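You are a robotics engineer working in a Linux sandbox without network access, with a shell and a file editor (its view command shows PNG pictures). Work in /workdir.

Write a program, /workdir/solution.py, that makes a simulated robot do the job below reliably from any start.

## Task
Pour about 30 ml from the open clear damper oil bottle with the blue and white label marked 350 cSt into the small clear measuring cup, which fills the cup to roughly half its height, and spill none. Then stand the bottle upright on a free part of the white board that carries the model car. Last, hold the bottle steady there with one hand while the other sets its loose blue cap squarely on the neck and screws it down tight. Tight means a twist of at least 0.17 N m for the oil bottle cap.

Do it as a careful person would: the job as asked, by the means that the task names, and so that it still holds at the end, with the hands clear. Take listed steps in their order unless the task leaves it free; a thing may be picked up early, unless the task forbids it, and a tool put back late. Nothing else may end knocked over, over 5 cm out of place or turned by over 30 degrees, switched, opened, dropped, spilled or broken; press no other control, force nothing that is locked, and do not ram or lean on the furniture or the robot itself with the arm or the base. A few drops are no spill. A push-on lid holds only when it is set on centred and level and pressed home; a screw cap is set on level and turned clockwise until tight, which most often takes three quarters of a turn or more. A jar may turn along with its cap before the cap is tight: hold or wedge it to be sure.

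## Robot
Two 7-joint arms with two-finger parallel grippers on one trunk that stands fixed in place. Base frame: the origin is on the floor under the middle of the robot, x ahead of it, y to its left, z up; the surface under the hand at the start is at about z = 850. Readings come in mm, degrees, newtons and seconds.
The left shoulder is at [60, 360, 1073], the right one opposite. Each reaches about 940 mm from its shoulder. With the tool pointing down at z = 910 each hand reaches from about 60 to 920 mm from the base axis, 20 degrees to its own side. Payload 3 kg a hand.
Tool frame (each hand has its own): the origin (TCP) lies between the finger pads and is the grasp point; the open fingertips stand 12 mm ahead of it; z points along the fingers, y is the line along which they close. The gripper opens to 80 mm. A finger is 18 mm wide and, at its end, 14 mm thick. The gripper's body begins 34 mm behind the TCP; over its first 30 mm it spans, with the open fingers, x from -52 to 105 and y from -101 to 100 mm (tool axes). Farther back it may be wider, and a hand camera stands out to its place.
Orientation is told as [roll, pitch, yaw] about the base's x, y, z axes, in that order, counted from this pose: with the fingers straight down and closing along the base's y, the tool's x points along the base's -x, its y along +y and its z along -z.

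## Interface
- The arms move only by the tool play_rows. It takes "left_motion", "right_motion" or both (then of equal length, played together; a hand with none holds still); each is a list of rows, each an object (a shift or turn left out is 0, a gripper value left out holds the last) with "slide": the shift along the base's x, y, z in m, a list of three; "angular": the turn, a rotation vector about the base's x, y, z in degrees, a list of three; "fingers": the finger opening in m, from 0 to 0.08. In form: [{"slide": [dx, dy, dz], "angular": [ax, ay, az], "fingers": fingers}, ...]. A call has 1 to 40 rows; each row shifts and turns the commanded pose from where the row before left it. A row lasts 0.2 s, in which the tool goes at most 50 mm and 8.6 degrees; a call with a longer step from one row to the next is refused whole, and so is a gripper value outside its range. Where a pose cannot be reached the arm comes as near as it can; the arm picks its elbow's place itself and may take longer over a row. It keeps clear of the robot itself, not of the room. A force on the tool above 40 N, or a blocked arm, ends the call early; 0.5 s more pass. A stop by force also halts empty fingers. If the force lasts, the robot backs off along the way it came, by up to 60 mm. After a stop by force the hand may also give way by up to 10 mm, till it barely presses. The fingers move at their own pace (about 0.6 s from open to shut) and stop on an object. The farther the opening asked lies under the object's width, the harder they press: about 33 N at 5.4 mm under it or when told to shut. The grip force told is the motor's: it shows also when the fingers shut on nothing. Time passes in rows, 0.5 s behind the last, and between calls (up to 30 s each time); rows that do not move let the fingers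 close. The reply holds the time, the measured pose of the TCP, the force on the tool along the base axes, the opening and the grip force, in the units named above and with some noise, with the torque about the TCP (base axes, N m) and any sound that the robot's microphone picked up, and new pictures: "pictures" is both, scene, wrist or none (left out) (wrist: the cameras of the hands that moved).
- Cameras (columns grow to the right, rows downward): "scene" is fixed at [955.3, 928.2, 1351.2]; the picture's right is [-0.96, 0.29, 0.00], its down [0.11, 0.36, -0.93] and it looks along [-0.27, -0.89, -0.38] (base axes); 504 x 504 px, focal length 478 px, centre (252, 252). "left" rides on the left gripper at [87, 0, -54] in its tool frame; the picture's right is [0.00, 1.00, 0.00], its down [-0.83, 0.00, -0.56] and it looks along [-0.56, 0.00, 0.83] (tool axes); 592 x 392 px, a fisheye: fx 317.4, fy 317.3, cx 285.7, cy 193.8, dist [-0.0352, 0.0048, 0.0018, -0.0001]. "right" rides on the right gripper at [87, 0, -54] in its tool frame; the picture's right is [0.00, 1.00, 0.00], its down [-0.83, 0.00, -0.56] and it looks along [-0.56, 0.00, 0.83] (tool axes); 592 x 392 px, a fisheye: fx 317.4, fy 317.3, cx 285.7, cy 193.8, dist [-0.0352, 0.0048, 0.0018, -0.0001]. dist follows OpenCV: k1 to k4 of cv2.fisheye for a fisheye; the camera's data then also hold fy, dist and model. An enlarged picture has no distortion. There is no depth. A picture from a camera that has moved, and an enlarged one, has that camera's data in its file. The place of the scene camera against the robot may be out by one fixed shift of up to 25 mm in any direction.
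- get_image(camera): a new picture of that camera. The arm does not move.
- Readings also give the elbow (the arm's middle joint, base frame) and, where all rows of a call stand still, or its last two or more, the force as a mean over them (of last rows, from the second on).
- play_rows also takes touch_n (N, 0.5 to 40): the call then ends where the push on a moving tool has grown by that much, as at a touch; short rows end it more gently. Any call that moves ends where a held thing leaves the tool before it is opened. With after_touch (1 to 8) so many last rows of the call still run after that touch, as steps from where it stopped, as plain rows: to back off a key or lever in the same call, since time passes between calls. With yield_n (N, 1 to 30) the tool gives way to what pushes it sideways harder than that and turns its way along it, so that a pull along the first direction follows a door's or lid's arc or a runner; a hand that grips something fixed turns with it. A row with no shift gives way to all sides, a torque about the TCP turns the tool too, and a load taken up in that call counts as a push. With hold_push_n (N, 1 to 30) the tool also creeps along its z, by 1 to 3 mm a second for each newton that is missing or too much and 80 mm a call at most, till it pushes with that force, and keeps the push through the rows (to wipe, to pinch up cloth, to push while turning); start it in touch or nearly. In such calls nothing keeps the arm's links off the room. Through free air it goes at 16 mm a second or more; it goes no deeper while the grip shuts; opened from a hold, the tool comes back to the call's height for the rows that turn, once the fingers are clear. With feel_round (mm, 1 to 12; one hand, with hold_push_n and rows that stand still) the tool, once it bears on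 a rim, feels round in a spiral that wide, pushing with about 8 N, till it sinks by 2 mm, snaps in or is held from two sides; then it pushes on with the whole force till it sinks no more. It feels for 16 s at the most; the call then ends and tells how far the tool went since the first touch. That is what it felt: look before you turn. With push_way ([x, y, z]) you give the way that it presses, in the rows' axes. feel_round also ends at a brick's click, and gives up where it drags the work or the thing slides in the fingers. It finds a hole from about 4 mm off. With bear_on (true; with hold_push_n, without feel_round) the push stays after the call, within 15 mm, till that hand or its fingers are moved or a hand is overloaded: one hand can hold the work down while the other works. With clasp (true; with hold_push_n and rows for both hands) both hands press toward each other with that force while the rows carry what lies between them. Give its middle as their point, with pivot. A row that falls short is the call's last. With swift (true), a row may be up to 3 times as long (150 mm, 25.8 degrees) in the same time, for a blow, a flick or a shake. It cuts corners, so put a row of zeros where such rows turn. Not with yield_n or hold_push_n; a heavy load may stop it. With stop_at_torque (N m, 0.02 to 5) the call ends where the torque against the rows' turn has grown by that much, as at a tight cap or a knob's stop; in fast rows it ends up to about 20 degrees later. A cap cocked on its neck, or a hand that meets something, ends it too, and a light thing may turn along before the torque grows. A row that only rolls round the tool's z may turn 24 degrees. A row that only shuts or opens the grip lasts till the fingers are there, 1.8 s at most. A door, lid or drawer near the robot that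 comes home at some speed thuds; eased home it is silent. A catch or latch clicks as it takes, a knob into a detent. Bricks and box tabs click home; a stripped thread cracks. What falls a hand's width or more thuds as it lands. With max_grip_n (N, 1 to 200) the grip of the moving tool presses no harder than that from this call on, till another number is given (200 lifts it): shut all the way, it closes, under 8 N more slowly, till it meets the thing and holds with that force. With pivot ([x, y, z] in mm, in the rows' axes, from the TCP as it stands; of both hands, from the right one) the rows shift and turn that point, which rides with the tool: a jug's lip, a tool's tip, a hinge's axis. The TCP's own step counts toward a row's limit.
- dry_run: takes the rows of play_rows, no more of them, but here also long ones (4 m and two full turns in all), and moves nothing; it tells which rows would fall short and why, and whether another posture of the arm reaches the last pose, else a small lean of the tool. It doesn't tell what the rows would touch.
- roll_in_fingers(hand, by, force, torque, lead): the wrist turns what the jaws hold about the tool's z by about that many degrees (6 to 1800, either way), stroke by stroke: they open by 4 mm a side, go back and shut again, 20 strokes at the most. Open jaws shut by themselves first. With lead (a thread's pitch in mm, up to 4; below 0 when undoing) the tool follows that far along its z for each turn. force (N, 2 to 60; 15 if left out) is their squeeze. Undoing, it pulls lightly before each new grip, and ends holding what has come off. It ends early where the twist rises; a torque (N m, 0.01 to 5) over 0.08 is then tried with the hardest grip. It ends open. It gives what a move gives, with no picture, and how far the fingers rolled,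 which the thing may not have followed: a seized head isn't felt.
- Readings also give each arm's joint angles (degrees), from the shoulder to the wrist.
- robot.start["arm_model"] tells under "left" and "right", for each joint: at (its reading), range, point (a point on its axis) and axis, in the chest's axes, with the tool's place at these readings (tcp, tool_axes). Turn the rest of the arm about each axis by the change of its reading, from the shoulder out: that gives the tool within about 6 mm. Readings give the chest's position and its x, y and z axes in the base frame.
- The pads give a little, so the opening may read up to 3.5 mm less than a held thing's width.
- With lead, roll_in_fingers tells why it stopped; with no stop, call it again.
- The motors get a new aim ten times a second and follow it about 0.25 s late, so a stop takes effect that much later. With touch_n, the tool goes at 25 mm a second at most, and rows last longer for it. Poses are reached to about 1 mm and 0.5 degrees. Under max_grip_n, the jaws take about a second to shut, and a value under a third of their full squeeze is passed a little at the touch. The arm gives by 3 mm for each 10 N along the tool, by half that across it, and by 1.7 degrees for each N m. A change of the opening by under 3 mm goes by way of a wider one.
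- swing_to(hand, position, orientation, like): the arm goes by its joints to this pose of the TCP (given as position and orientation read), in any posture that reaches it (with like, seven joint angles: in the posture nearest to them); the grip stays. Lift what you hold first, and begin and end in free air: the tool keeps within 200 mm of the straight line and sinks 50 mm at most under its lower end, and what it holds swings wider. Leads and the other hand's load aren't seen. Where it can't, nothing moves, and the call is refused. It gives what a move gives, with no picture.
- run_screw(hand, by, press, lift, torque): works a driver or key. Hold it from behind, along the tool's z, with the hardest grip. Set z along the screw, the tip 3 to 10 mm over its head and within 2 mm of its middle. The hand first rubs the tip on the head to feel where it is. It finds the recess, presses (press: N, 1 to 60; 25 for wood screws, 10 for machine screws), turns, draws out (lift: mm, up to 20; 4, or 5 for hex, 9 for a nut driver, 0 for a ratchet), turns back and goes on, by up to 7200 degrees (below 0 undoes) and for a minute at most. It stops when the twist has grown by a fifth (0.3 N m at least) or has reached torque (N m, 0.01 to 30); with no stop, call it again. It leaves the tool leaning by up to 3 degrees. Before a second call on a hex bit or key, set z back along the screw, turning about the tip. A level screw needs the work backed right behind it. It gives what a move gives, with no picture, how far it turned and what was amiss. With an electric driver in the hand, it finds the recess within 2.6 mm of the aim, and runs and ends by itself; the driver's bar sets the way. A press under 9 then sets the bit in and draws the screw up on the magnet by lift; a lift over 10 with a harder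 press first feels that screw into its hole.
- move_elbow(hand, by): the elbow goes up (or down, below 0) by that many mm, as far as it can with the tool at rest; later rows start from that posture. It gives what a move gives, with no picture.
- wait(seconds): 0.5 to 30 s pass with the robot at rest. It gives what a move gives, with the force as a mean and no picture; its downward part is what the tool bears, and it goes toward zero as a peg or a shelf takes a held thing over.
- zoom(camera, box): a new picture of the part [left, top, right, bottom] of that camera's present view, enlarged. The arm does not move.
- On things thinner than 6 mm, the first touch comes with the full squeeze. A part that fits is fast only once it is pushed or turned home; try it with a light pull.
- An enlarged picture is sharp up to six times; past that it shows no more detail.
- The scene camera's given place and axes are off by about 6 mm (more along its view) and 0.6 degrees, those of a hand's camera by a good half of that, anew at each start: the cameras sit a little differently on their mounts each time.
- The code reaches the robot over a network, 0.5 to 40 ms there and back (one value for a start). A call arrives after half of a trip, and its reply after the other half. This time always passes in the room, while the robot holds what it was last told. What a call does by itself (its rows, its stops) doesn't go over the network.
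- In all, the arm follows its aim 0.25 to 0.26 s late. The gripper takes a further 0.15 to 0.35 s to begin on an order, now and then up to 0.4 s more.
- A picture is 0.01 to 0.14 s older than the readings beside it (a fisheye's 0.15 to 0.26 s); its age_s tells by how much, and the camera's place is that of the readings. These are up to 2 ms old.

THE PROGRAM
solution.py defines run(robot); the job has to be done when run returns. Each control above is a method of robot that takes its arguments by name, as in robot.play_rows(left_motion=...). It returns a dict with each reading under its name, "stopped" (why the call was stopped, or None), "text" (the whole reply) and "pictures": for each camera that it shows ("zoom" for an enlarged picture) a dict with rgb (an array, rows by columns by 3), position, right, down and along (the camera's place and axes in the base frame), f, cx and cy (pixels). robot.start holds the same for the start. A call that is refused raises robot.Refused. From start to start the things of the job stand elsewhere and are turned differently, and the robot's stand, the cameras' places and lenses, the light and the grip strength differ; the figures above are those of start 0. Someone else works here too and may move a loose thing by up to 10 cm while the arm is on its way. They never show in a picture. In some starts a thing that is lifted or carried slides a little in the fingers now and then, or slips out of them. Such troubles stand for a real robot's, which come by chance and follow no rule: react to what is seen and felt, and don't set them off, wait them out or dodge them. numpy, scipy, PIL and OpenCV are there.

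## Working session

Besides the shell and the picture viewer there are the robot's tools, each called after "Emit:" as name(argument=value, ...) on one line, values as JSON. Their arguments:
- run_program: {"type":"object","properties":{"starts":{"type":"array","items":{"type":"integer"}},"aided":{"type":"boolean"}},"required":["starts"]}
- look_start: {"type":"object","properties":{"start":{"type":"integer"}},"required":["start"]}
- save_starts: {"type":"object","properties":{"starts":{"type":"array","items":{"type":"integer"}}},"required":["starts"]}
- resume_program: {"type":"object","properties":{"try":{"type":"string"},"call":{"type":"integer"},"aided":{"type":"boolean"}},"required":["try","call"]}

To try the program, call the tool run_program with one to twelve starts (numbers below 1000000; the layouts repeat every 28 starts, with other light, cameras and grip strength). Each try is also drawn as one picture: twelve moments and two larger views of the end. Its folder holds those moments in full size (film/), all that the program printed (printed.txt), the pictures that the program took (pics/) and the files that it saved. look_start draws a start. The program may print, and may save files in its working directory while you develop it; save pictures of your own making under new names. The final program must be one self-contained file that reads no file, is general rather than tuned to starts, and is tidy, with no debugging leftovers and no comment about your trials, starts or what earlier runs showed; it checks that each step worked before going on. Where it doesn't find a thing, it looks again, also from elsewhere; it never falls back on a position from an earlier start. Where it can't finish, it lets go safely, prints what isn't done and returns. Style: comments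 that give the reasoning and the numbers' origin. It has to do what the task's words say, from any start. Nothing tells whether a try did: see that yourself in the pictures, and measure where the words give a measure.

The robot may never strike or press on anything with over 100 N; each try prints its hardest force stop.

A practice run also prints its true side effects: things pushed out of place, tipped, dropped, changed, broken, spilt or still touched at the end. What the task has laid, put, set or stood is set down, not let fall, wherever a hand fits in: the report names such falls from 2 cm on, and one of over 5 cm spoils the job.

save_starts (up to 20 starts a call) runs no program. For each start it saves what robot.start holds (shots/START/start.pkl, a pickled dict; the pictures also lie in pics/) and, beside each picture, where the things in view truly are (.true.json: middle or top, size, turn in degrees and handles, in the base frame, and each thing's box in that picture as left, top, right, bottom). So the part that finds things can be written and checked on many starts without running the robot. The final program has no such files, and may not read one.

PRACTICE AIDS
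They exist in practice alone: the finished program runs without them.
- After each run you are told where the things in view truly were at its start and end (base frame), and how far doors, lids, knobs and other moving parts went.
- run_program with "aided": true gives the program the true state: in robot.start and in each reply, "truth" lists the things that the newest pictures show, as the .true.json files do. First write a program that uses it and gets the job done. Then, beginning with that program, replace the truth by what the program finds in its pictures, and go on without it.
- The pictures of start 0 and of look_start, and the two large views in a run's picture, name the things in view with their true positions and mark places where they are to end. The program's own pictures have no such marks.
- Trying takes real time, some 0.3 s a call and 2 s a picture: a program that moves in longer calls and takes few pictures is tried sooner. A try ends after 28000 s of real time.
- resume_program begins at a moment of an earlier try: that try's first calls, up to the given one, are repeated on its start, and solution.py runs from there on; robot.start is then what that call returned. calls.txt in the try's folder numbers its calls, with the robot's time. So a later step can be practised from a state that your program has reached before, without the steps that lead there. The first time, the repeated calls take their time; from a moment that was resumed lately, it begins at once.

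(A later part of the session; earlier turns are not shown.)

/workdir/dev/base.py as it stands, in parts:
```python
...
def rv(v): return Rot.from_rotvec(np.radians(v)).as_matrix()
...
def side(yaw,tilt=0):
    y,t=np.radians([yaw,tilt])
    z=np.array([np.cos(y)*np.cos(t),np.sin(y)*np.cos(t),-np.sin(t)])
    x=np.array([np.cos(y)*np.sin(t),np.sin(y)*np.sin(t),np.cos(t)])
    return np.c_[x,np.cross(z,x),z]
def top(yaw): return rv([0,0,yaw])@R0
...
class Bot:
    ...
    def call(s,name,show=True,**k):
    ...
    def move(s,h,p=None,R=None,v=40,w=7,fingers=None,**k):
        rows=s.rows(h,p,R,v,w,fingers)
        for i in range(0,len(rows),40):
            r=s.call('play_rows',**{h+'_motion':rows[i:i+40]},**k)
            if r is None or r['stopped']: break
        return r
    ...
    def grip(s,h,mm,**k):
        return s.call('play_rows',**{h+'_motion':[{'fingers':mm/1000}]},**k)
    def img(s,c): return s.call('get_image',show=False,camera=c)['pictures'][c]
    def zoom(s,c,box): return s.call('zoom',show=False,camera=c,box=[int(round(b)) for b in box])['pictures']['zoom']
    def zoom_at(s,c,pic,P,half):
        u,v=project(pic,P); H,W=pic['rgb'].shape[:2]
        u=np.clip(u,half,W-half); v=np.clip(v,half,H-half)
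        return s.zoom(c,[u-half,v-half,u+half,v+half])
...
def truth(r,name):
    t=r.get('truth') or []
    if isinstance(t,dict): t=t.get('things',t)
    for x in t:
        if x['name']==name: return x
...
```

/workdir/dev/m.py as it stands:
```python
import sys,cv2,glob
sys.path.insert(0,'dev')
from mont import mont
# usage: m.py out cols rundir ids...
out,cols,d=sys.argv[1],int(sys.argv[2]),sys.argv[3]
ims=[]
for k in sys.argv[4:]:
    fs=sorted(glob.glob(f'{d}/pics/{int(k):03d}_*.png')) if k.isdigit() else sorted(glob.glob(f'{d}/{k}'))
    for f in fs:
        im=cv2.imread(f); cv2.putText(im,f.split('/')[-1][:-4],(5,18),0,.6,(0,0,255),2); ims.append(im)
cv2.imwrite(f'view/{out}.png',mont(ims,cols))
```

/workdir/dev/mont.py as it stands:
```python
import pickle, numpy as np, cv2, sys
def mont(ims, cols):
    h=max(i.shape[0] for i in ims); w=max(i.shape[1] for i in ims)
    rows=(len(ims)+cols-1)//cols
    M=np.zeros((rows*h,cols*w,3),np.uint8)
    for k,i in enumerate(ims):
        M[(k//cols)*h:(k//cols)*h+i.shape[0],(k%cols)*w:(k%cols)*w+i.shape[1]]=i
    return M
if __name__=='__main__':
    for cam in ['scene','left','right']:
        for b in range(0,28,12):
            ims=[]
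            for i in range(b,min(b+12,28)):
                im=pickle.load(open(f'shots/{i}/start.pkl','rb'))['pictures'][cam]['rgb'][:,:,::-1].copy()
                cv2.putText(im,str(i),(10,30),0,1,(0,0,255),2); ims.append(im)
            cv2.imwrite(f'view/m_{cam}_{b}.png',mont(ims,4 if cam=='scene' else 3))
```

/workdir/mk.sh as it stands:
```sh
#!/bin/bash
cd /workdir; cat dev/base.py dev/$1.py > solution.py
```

View /workdir/view/a.png

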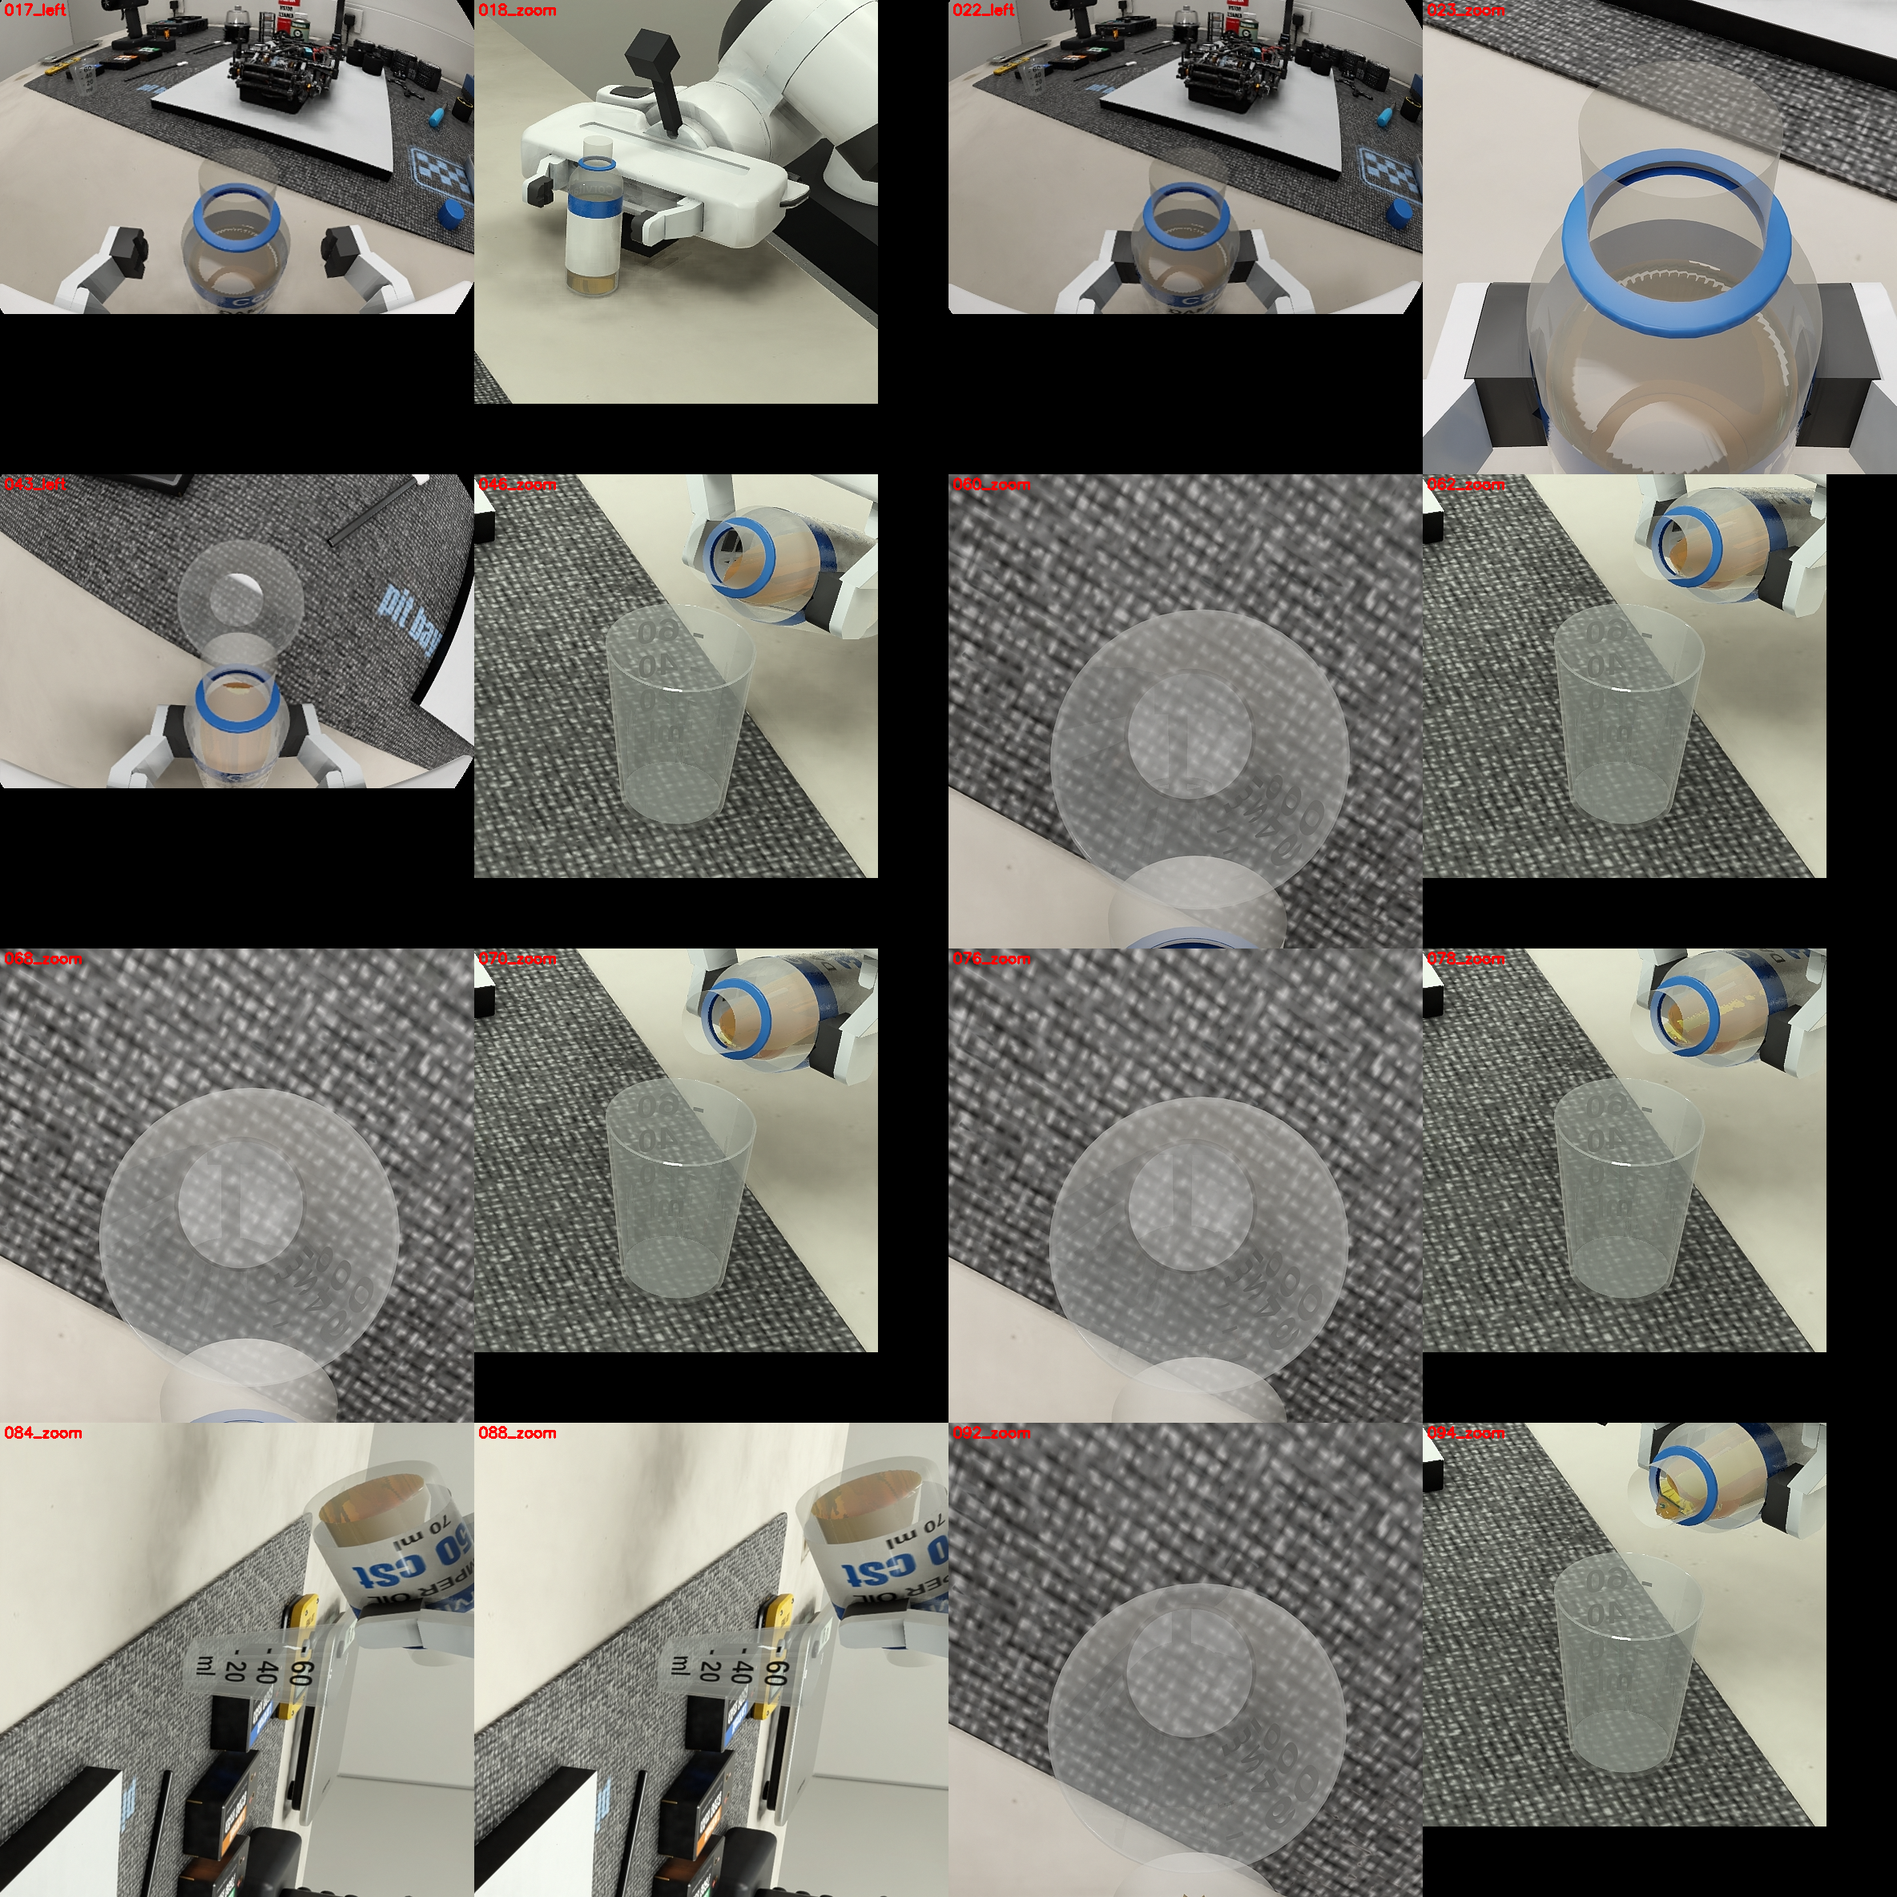

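```bash
cd /workdir; sed -n 24,34p runs/006_start0/calls.txt; cat > dev/e4.py <<'E'
def run(robot):
    b=Bot(robot); print(robot.start.keys())
    cup=np.array([693,359,853.]); sc=b.img('scene')
    psi=30; R=side(psi,4); d=side(psi)[:,2]; h=60
    lip=R.T@(np.array([0,0,110-h])+10*d)
    def pose(t,dz,back=4):
        Rt=rv(np.cross([0,0,1],d)*t)@R
        return cup+[0,0,58+dz]-back*d-Rt@lip,Rt
    b.move('right',[550,-200,1150],top(85))
    b.move('right',[640,-20,1000],rv([35,0,0])@top(85))
    pr=b.img('right')
    b.move('left',*pose(70,22),v=5,w=2)
    for t in [78,81,83,85,87,89,91]:
        b.move('left',*pose(t,18),v=5,w=1)
        b.zoom_at('right',pr,cup+[0,0,50],50)
        b.zoom_at('left',b.img('left'),cup+[0,0,50],130)
        r=b.call('wait',seconds=4,show=False)
        b.zoom_at('right',pr,cup+[0,0,50],50)
        r=b.call('wait',seconds=10,show=False)
        r=b.call('get_image',camera='left',show=False); print(t,r['truth'][:2]); p=r['pictures']['left']
        b.zoom_at('left',p,cup+[0,0,50],130)
        b.zoom_at('right',pr,cup+[0,0,50],50)
        b.zoom_at('scene',sc,cup+[0,0,50],42)
    b.move('left',*pose(55,30),v=15,w=3)
    b.move('left',*pose(0,160),v=25)
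E
./mk.sh e4
```

```text
24 31.6 s play_rows
25 34.4 s play_rows
26 36.7 s play_rows
27 37.9 s play_rows
28 39.0 s play_rows
29 40.1 s play_rows
30 41.3 s play_rows
31 43.8 s swing_to
32 43.8 s get_image
33 45.6 s play_rows
34 45.6 s zoom
```

Emit:
resume_program(try="runs/006_start0", call=30, aided=true)

```text
start 0: the program ran to its end; ended at 171 s after 84 calls; force stops 0; side effects: oil is still touched; picture: runs/007_start0/film.png
truly, at the start (base frame, mm): damper oil bottle middle [539.0, -17.0, 905.0], turned -8.0 degrees; measuring cup middle [693.0, 359.0, 882.0], turned -15.0 degrees; set-up board middle [908.0, 50.0, 860.0], turned -90.0 degrees; oil bottle cap middle [680.0, -170.0, 861.0], turned -90.0 degrees; wheel hub middle [749.0, 4.0, 904.0], turned to 0.0 degrees (shut 0.0, open 360.0); spur gear middle [760.0, -254.0, 859.0], turned -90.0 degrees; rear axle middle [749.0, 42.0, 904.0], turned to 0.0 degrees (shut 0.0, open 360.0); parts tray middle [760.0, -280.0, 863.0], turned -90.0 degrees; spur gear middle [760.0, -304.0, 859.0], turned -90.0 degrees
truly, at the end (base frame, mm): damper oil bottle middle [681.0, 351.0, 1012.0], turned -15.0 degrees; measuring cup middle [693.0, 359.0, 882.0], turned -15.0 degrees; set-up board middle [908.0, 50.0, 860.0], turned -90.0 degrees; wheel hub middle [749.0, 4.0, 904.0], turned to 0.0 degrees (shut 0.0, open 360.0); rear axle middle [749.0, 42.0, 904.0], turned to 0.0 degrees (shut 0.0, open 360.0); pinion gear middle [771.0, 17.0, 907.0], turned to -0.0 degrees (shut 0.0, open 360.0); oil bottle cap middle [680.0, -170.0, 861.0], turned -90.0 degrees; battery pack middle [750.0, 470.0, 862.0], turned -83.0 degrees; battery pack middle [818.0, 425.0, 862.0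], turned -86.0 degrees; cleaning swab middle [815.0, 302.0, 855.0], turned -22.0 degrees; model car chassis middle [873.0, 50.0, 918.0], turned -90.0 degrees; car stand middle [840.0, 56.0, 877.0], turned -90.0 degrees; minus battery lead middle [851.0, 69.0, 903.0]; plus battery lead middle [853.0, 78.0, 914.0]; battery pack middle [885.0, 420.0, 862.0], turned -93.0 degrees; tie rod middle [918.0, 71.0, 916.0], turned to 0.0 degrees (shut -15.0, open 15.0)
truly, parts that move: wheel hub turns from 0 (shut) to 360 (open) degrees: 0 at the start, 0 to 0 on the way, 0 at the end; rear axle turns from 0 (shut) to 360 (open) degrees: 0 at the start, 0 to 0 on the way, 0 at the end; tie rod turns from -15 (shut) to 15 (open) degrees: 0 at the start, 0 to 0 on the way, 0 at the end; lap timer reset key slides from 0 (shut) to 1 (open) mm: -0 at the start, -0 to -0 on the way, -0 at the end; transmitter steering wheel turns from 0 (shut) to 35 (open) degrees: 0 at the start, 0 to 0 on the way, 0 at the end; transmitter power switch slides from 0 (shut) to 10 (open) mm: 0 at the start, 0 to 0 on the way, 0 at the end; pinion gear turns from 0 (shut) to 360 (open) degrees: -0 at the start, -0 to -0 on the way, -0 at the end
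, 930.0], 'size': [37.0, 37.0, 110.0], 'yaw': -52.0, 'tilt': 82, 'foot_top_z': [897.0, 964.0]}, {'name': 'measuring cup', 'centre': [693.0, 359.0, 882.0], 'size': [48.0, 47.0, 58.0], 'yaw': -15.0, 'tilt': 0, 'foot_top_z': [853.0, 911.0]}]
39 play_rows left t 100.2 [645.5, 330.8, 932.8] [0.0, 0.8, -150.2] q [-0.9, 16.2, 3.9, 119.1, -2.2, 44.1, -145.7] F [-0.6, -1.7, -0.5] T [0.01, 0.01, 0.01] o 35.2 33.4 STOP None
85 [{'name': 'damper oil bottle', 'centre': [639.0, 327.0, 932.0], 'size': [37.0, 37.0, 110.0], 'yaw': -54.0, 'tilt': 84, 'foot_top_z': [900.0, 964.0]}, {'name': 'measuring cup', 'centre': [693.0, 359.0, 882.0], 'size': [48.0, 47.0, 58.0], 'yaw': -15.0, 'tilt': 0, 'foot_top_z': [853.0, 911.0]}]
50 play_rows left t 116.6 [645.7, 331.1, 935.5] [-0.1, -1.0, -150.2] q [-1.4, 16.6, 4.2, 117.7, -1.0, 46.7, -146.8] F [0.3, -0.5, -0.5] T [0.0, 0.0, -0.01] o 35.2 32.8 STOP None
87 [{'name': 'damper oil bottle', 'centre': [639.0, 327.0, 934.0], 'size': [37.0, 37.0, 110.0], 'yaw': -56.0, 'tilt': 86, 'foot_top_z': [904.0, 965.0]}, {'name': 'measuring cup', 'centre': [693.0, 359.0, 882.0], 'size': [48.0, 47.0, 58.0], 'yaw': -15.0, 'tilt': 0, 'foot_top_z': [853.0, 911.0]}]
61 play_rows left t 133.2 [646.1, 331.3, 936.8] [-0.2, -3.1, -150.1] q [-1.9, 17.2, 4.5, 116.0, 0.2, 49.5, -147.7] F [-1.0, 0.2, 0.1] T [-0.01, -0.02, -0.01] o 35.1 32.7 STOP None
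89 [{'name': 'damper oil bottle', 'centre': [639.0, 327.0, 936.0], 'size': [37.0, 37.0, 110.0], 'yaw': -58.0, 'tilt': 88, 'foot_top_z': [908.0, 965.0]}, {'name': 'measuring cup', 'centre': [693.0, 359.0, 882.0], 'size': [48.0, 47.0, 58.0], 'yaw': -15.0, 'tilt': 0, 'foot_top_z': [853.0, 911.0]}]
72 play_rows left t 149.8 [645.8, 331.8, 938.5] [-0.2, -5.1, -150.0] q [-2.4, 17.8, 4.8, 114.5, 1.4, 52.2, -148.7] F [1.0, -0.1, -0.2] T [0.0, -0.04, 0.0] o 35.1 33.0 STOP None
91 [{'name': 'damper oil bottle', 'centre': [639.0, 328.0, 938.0], 'size': [37.0, 37.0, 110.0], 'yaw': -60.0, 'tilt': 90, 'foot_top_z': [912.0, 965.0]}, {'name': 'measuring cup', 'centre': [693.0, 359.0, 882.0], 'size': [48.0, 47.0, 58.0], 'yaw': -15.0, 'tilt': 0, 'foot_top_z': [853.0, 911.0]}]
83 play_rows left t 168.4 [648.7, 332.6, 919.8] [-0.1, 30.8, -150.2] q [16.2, 14.7, -15.7, 130.8, -54.8, 14.4, -97.1] F [0.5, -0.2, -0.6] T [-0.02, 0.01, 0.0] o 35.2 32.7 STOP None
84 play_rows left t 170.5 [680.8, 350.3, 1020.3] [-1.7, 86.1, -151.8] q [36.0, 11.3, -26.5, 132.5, -130.2, 55.7, -24.2] F [-0.3, 0.5, -0.5] T [0.01, 0.01, 0.03] o 35.2 33.6 STOP None
```

```bash
cd /workdir; head -3 runs/007_start0/printed.txt | cut -c1-600; cat > dev/lsp.py <<'E'
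import sys,glob,json
for f in sorted(glob.glob(sys.argv[1]+'/pics/*.json')):
    if 'true' in f: continue
    j=json.load(open(f)); print(f.split('/')[-1][:-5],[round(x) for x in j['position']],round(j['f']),end='; ')
E
python3 dev/lsp.py runs/007_start0
```

```text
dict_keys(['stopped', 'text', 'time_s', 'left_position', 'left_orientation', 'left_ft_force', 'left_torque', 'left_opening', 'left_gripper_force', 'left_joint angles', 'left_elbow', 'right_position', 'right_orientation', 'right_ft_force', 'right_torque', 'right_opening', 'right_gripper_force', 'right_joint angles', 'right_elbow', "left joints allow a turn about the tool's z of", 'chest position', 'chest axes', 'truth', 'pictures', 'arm_model'])
2 play_rows right t 43.9 [551.7, -199.1, 1150.4] [0.0, 0.2, 85.0] q [21.7, -7.8, -3.4, 115.7, -0.6, 72.1, -66.4] F [-0.3, 1.0, 0.3] T [0.0, -0.03, 0.02] o 79.8 0.1 STOP None
3 play_rows right t 45.8 [642.4, -19.5, 1001.7] [3.5, -35.0, 83.8] q [21.3, 20.6, 3.9, 106.4, 44.1, 46.2, -89.6] F [-0.3, 0.1, 0.9] T [-0.03, -0.03, -0.02] o 79.8 0.1 STOP None
038_scene [955, 928, 1351] 478; 042_right [635, -121, 996] 317; 045_zoom [634, -121, 995] 1767; 046_left [713, 371, 993] 317; 047_zoom [713, 371, 994] 572; 050_zoom [634, -121, 995] 1767; 053_left [713, 371, 994] 317; 054_zoom [713, 371, 994] 572; 055_zoom [634, -121, 995] 1767; 056_zoom [955, 928, 1351] 2866; 058_zoom [634, -121, 995] 1767; 059_left [715, 372, 992] 317; 060_zoom [715, 372, 992] 572; 063_zoom [634, -120, 995] 1767; 066_left [715, 372, 992] 317; 067_zoom [715, 372, 992] 572; 068_zoom [634, -121, 995] 1767; 069_zoom [955, 928, 1351] 2866; 071_zoom [634, -121, 995] 1767; 072_left [718, 373, 992] 317; 073_zoom [718, 373, 992] 572; 076_zoom [634, -121, 995] 1767; 079_left [718, 373, 991] 317; 080_zoom [718, 373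, 991] 572; 081_zoom [634, -121, 995] 1767; 082_zoom [955, 928, 1351] 2866; 084_zoom [634, -121, 995] 1767; 085_left [719, 374, 989] 317; 086_zoom [719, 374, 989] 572; 089_zoom [634, -121, 995] 1767; 092_left [719, 374, 989] 317; 093_zoom [719, 374, 989] 572; 094_zoom [634, -121, 995] 1767; 095_zoom [955, 928, 1351] 2866; 097_zoom [634, -121, 995] 1767; 098_left [721, 375, 989] 317; 099_zoom [721, 375, 989] 572; 101_zoom [634, -121, 995] 1767; 104_left [721, 375, 989] 317; 105_zoom [721, 375, 989] 572; 106_zoom [634, -121, 995] 1767; 107_zoom [955, 928, 1351] 2866; 109_zoom [634, -121, 995] 1767; 110_left [723, 376, 987] 317; 111_zoom [723, 376, 987] 572; 113_zoom [634, -121, 995] 1767; 116_left [723, 376, 987] 317; 117_zoom [723, 376, 987] 572; 118_zoom [634, -121, 995] 1767; 119_zoom [955, 928, 1351] 2866; 121_zoom [634, -120, 995] 1767; 122_left [724, 378, 985] 317; 123_zoom [724, 377, 986] 572; 125_zoom [634, -121, 995] 1767; 128_left [724, 377, 986] 317; 129_zoom [724, 377, 986] 572; 130_zoom [634, -121, 995] 1767; 131_zoom [955, 928, 1351] 2866; 
```

```bash
cd /workdir; python3 dev/m.py a 4 runs/007_start0 58 63 68 71 76 81 84 89 94 101 106 113 118 125 130 131;  python3 dev/m.py b 4 runs/007_start0 54 60 67 73 80 86 93 105 117 129 82 95
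```

```text
(no output)
```

View /workdir/view/a.png

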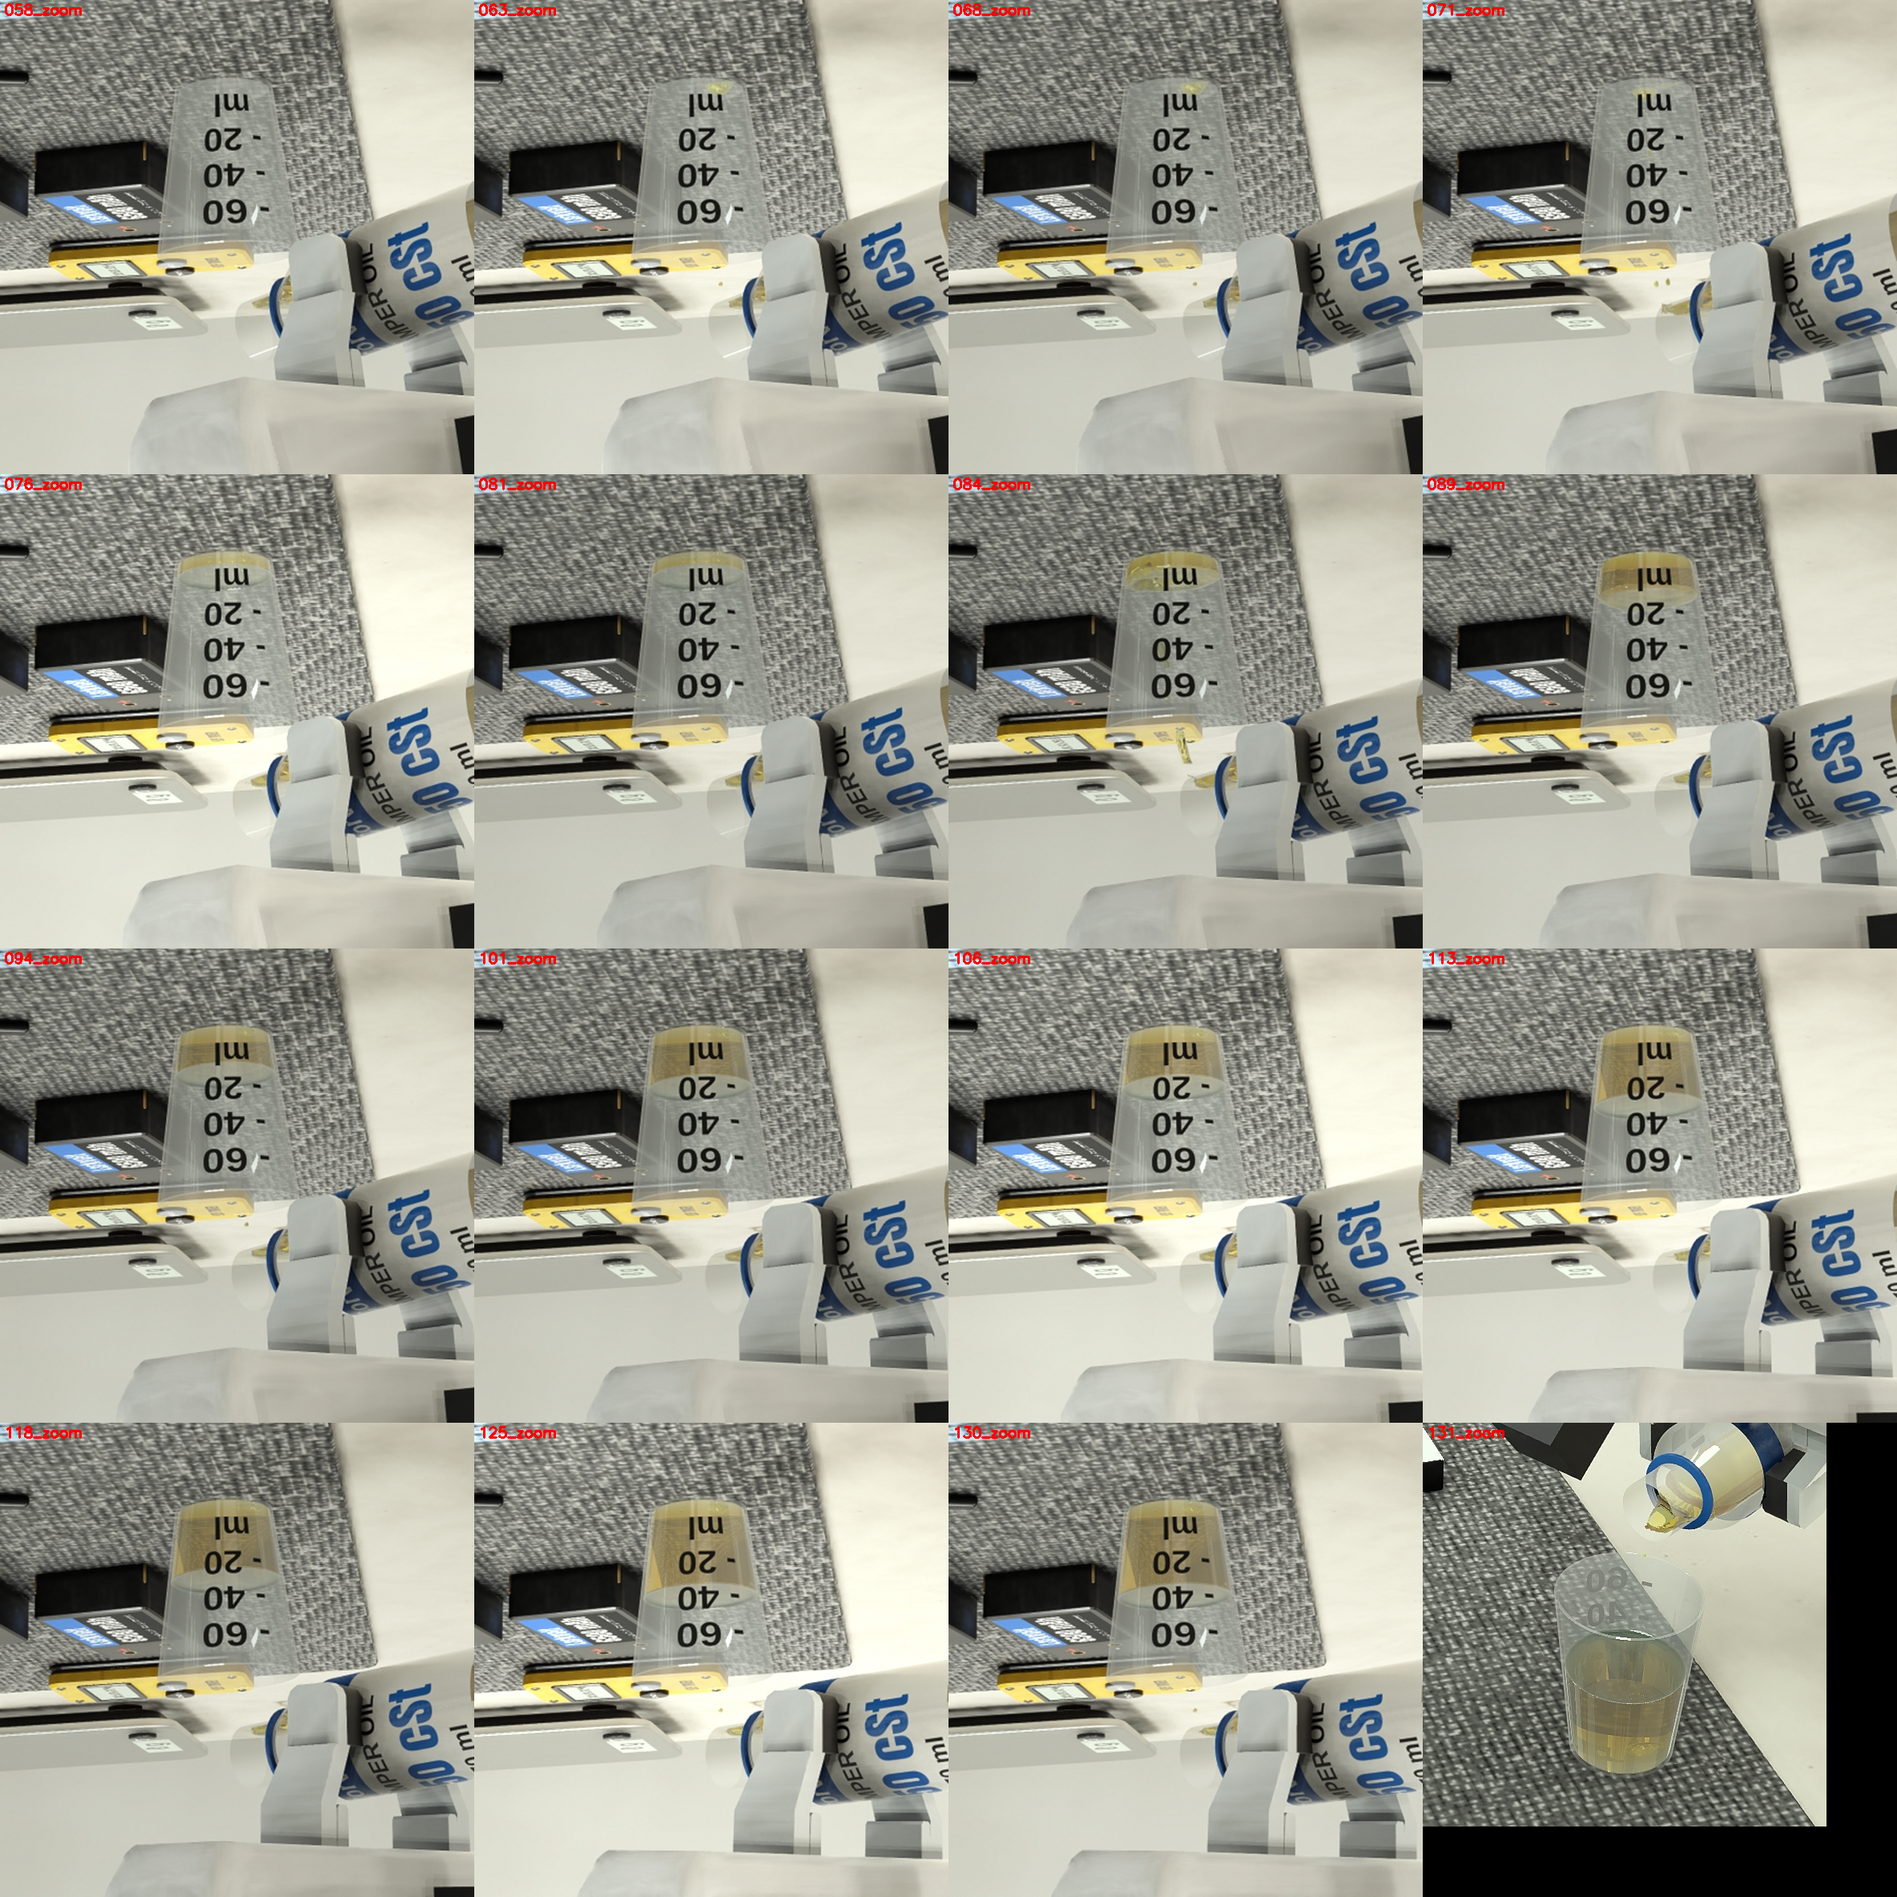

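View /workdir/view/b.png

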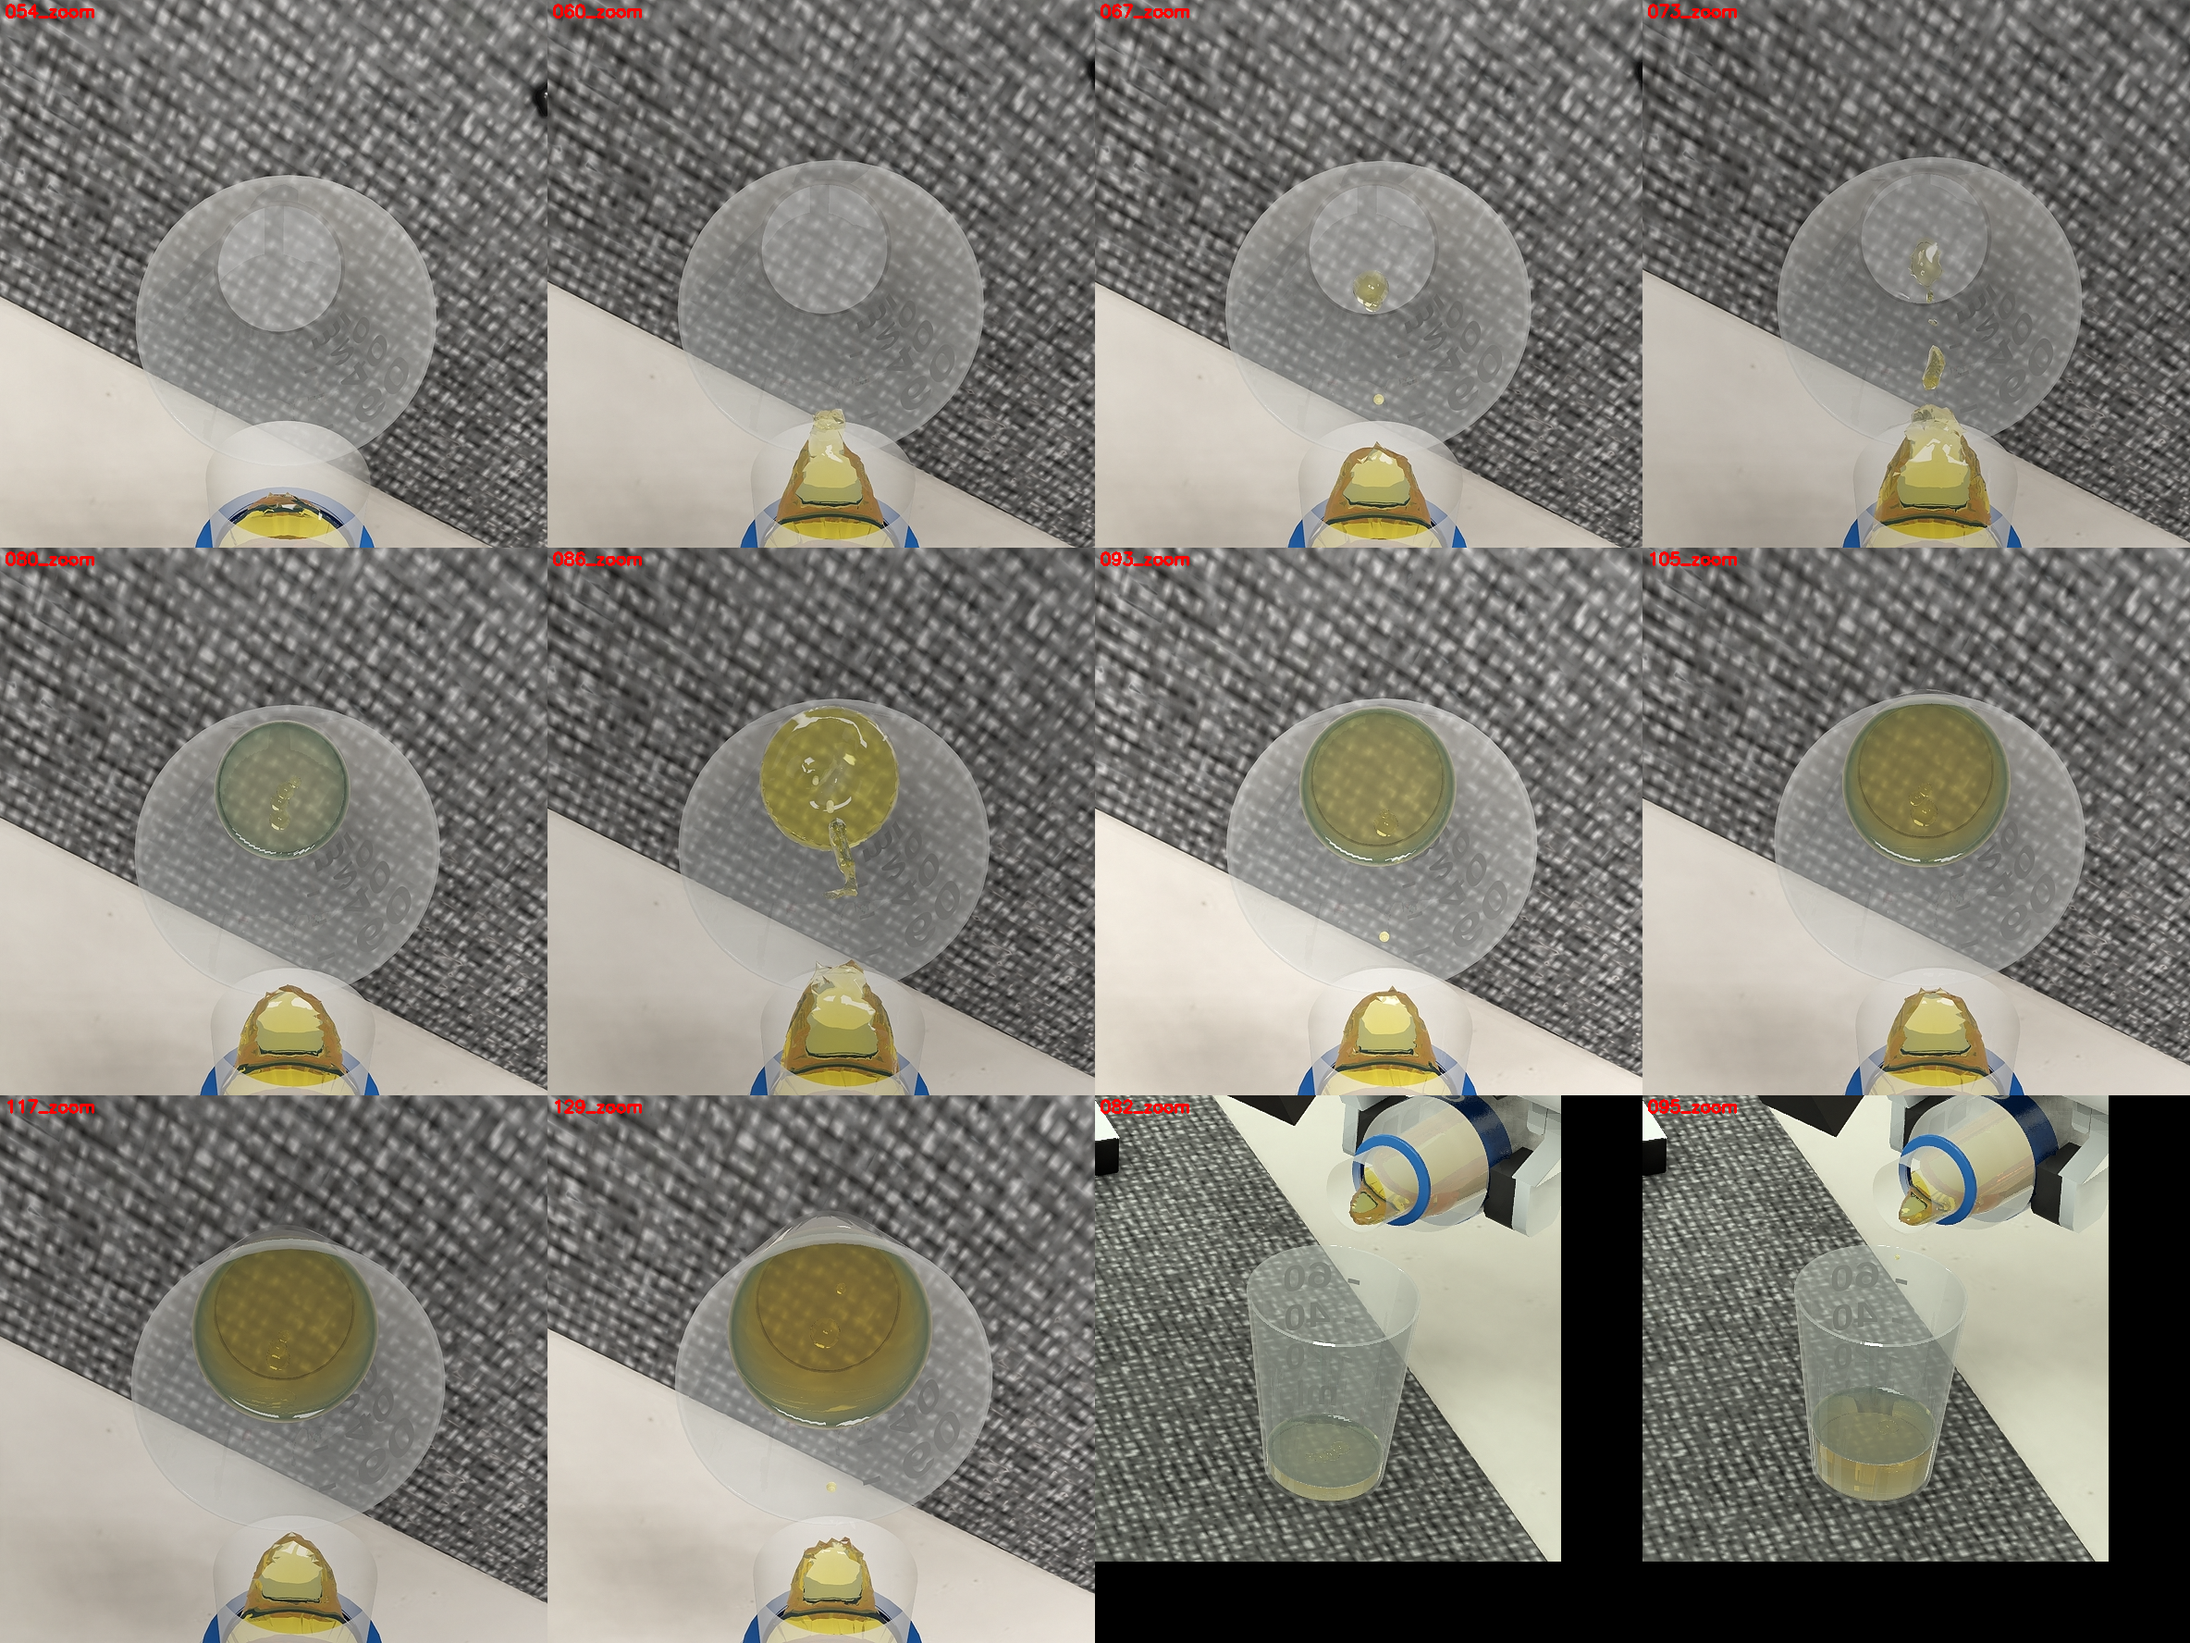

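```bash
cd /workdir; tail -3 runs/007_start0/calls.txt; cat >> dev/base.py <<'E'
def still(b,h,n=2,show=True):
    r=b.call('play_rows',show=False,**{h+'_motion':[{}]*n})
    pm,Rm=b.pose(h); p,R=b.cmd[h]
    if show: print('   still',n,h,p-pm,Rot.from_matrix(R@Rm.T).as_rotvec(degrees=True),r[h+'_ft_force'],r[h+'_torque'])
E
cat > dev/e5.py <<'E'
def run(robot):
    b=Bot(robot); sc=b.img('scene')
    b.move('right',[550,-200,1150],top(85))
    b.move('right',[600,-330,1100],top(0))
    for n in [1,1,1,2,3]: still(b,'right',n)
    psi=15; R=side(psi,4); S=np.array([728,-65,867.])
    b.move('left',[640,200,1020],R)
    b.move('left',S+[0,0,150],R,v=30)
    for n in [1,1,1,2,3]: still(b,'left',n)
    b.move('left',S+[0,0,75],R,v=15)
    for n in [3,3]: still(b,'left',n)
    p=b.img('left');b.zoom('left',[186,170,386,370])
    b.move('left',S+[0,0,50],R,v=2,touch_n=3)
    for n in [3,3]: still(b,'left',n)
    r=b.call('get_image',camera='left',show=False); print(truth(r,'damper oil bottle'))
    b.zoom('left',[186,170,386,370])
    b.grip('left',50); b.grip('left',50); b.zoom('left',[186,170,386,370])
    b.move('left',b.cmd['left'][0]+[0,0,-8],side(psi,0),v=2,w=1,touch_n=3)
    for n in [3,3]: still(b,'left',n)
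    b.grip('left',0)
    for n in [3,3]: still(b,'left',n)
    r=b.call('get_image',camera='left',show=False); print(truth(r,'damper oil bottle'))
    b.zoom('left',[186,170,386,370]); b.zoom_at('scene',sc,S+[-40,0,50],50)
    cap=np.array([680,-170,853.])
    b.move('right',cap+[0,0,150],top(psi+90),fingers=50)
    b.img('right'); b.zoom_at('scene',sc,S+[-40,0,50],70)
E
./mk.sh e5
```

```text
112 165.2 s zoom
113 168.4 s play_rows
114 170.5 s play_rows
```

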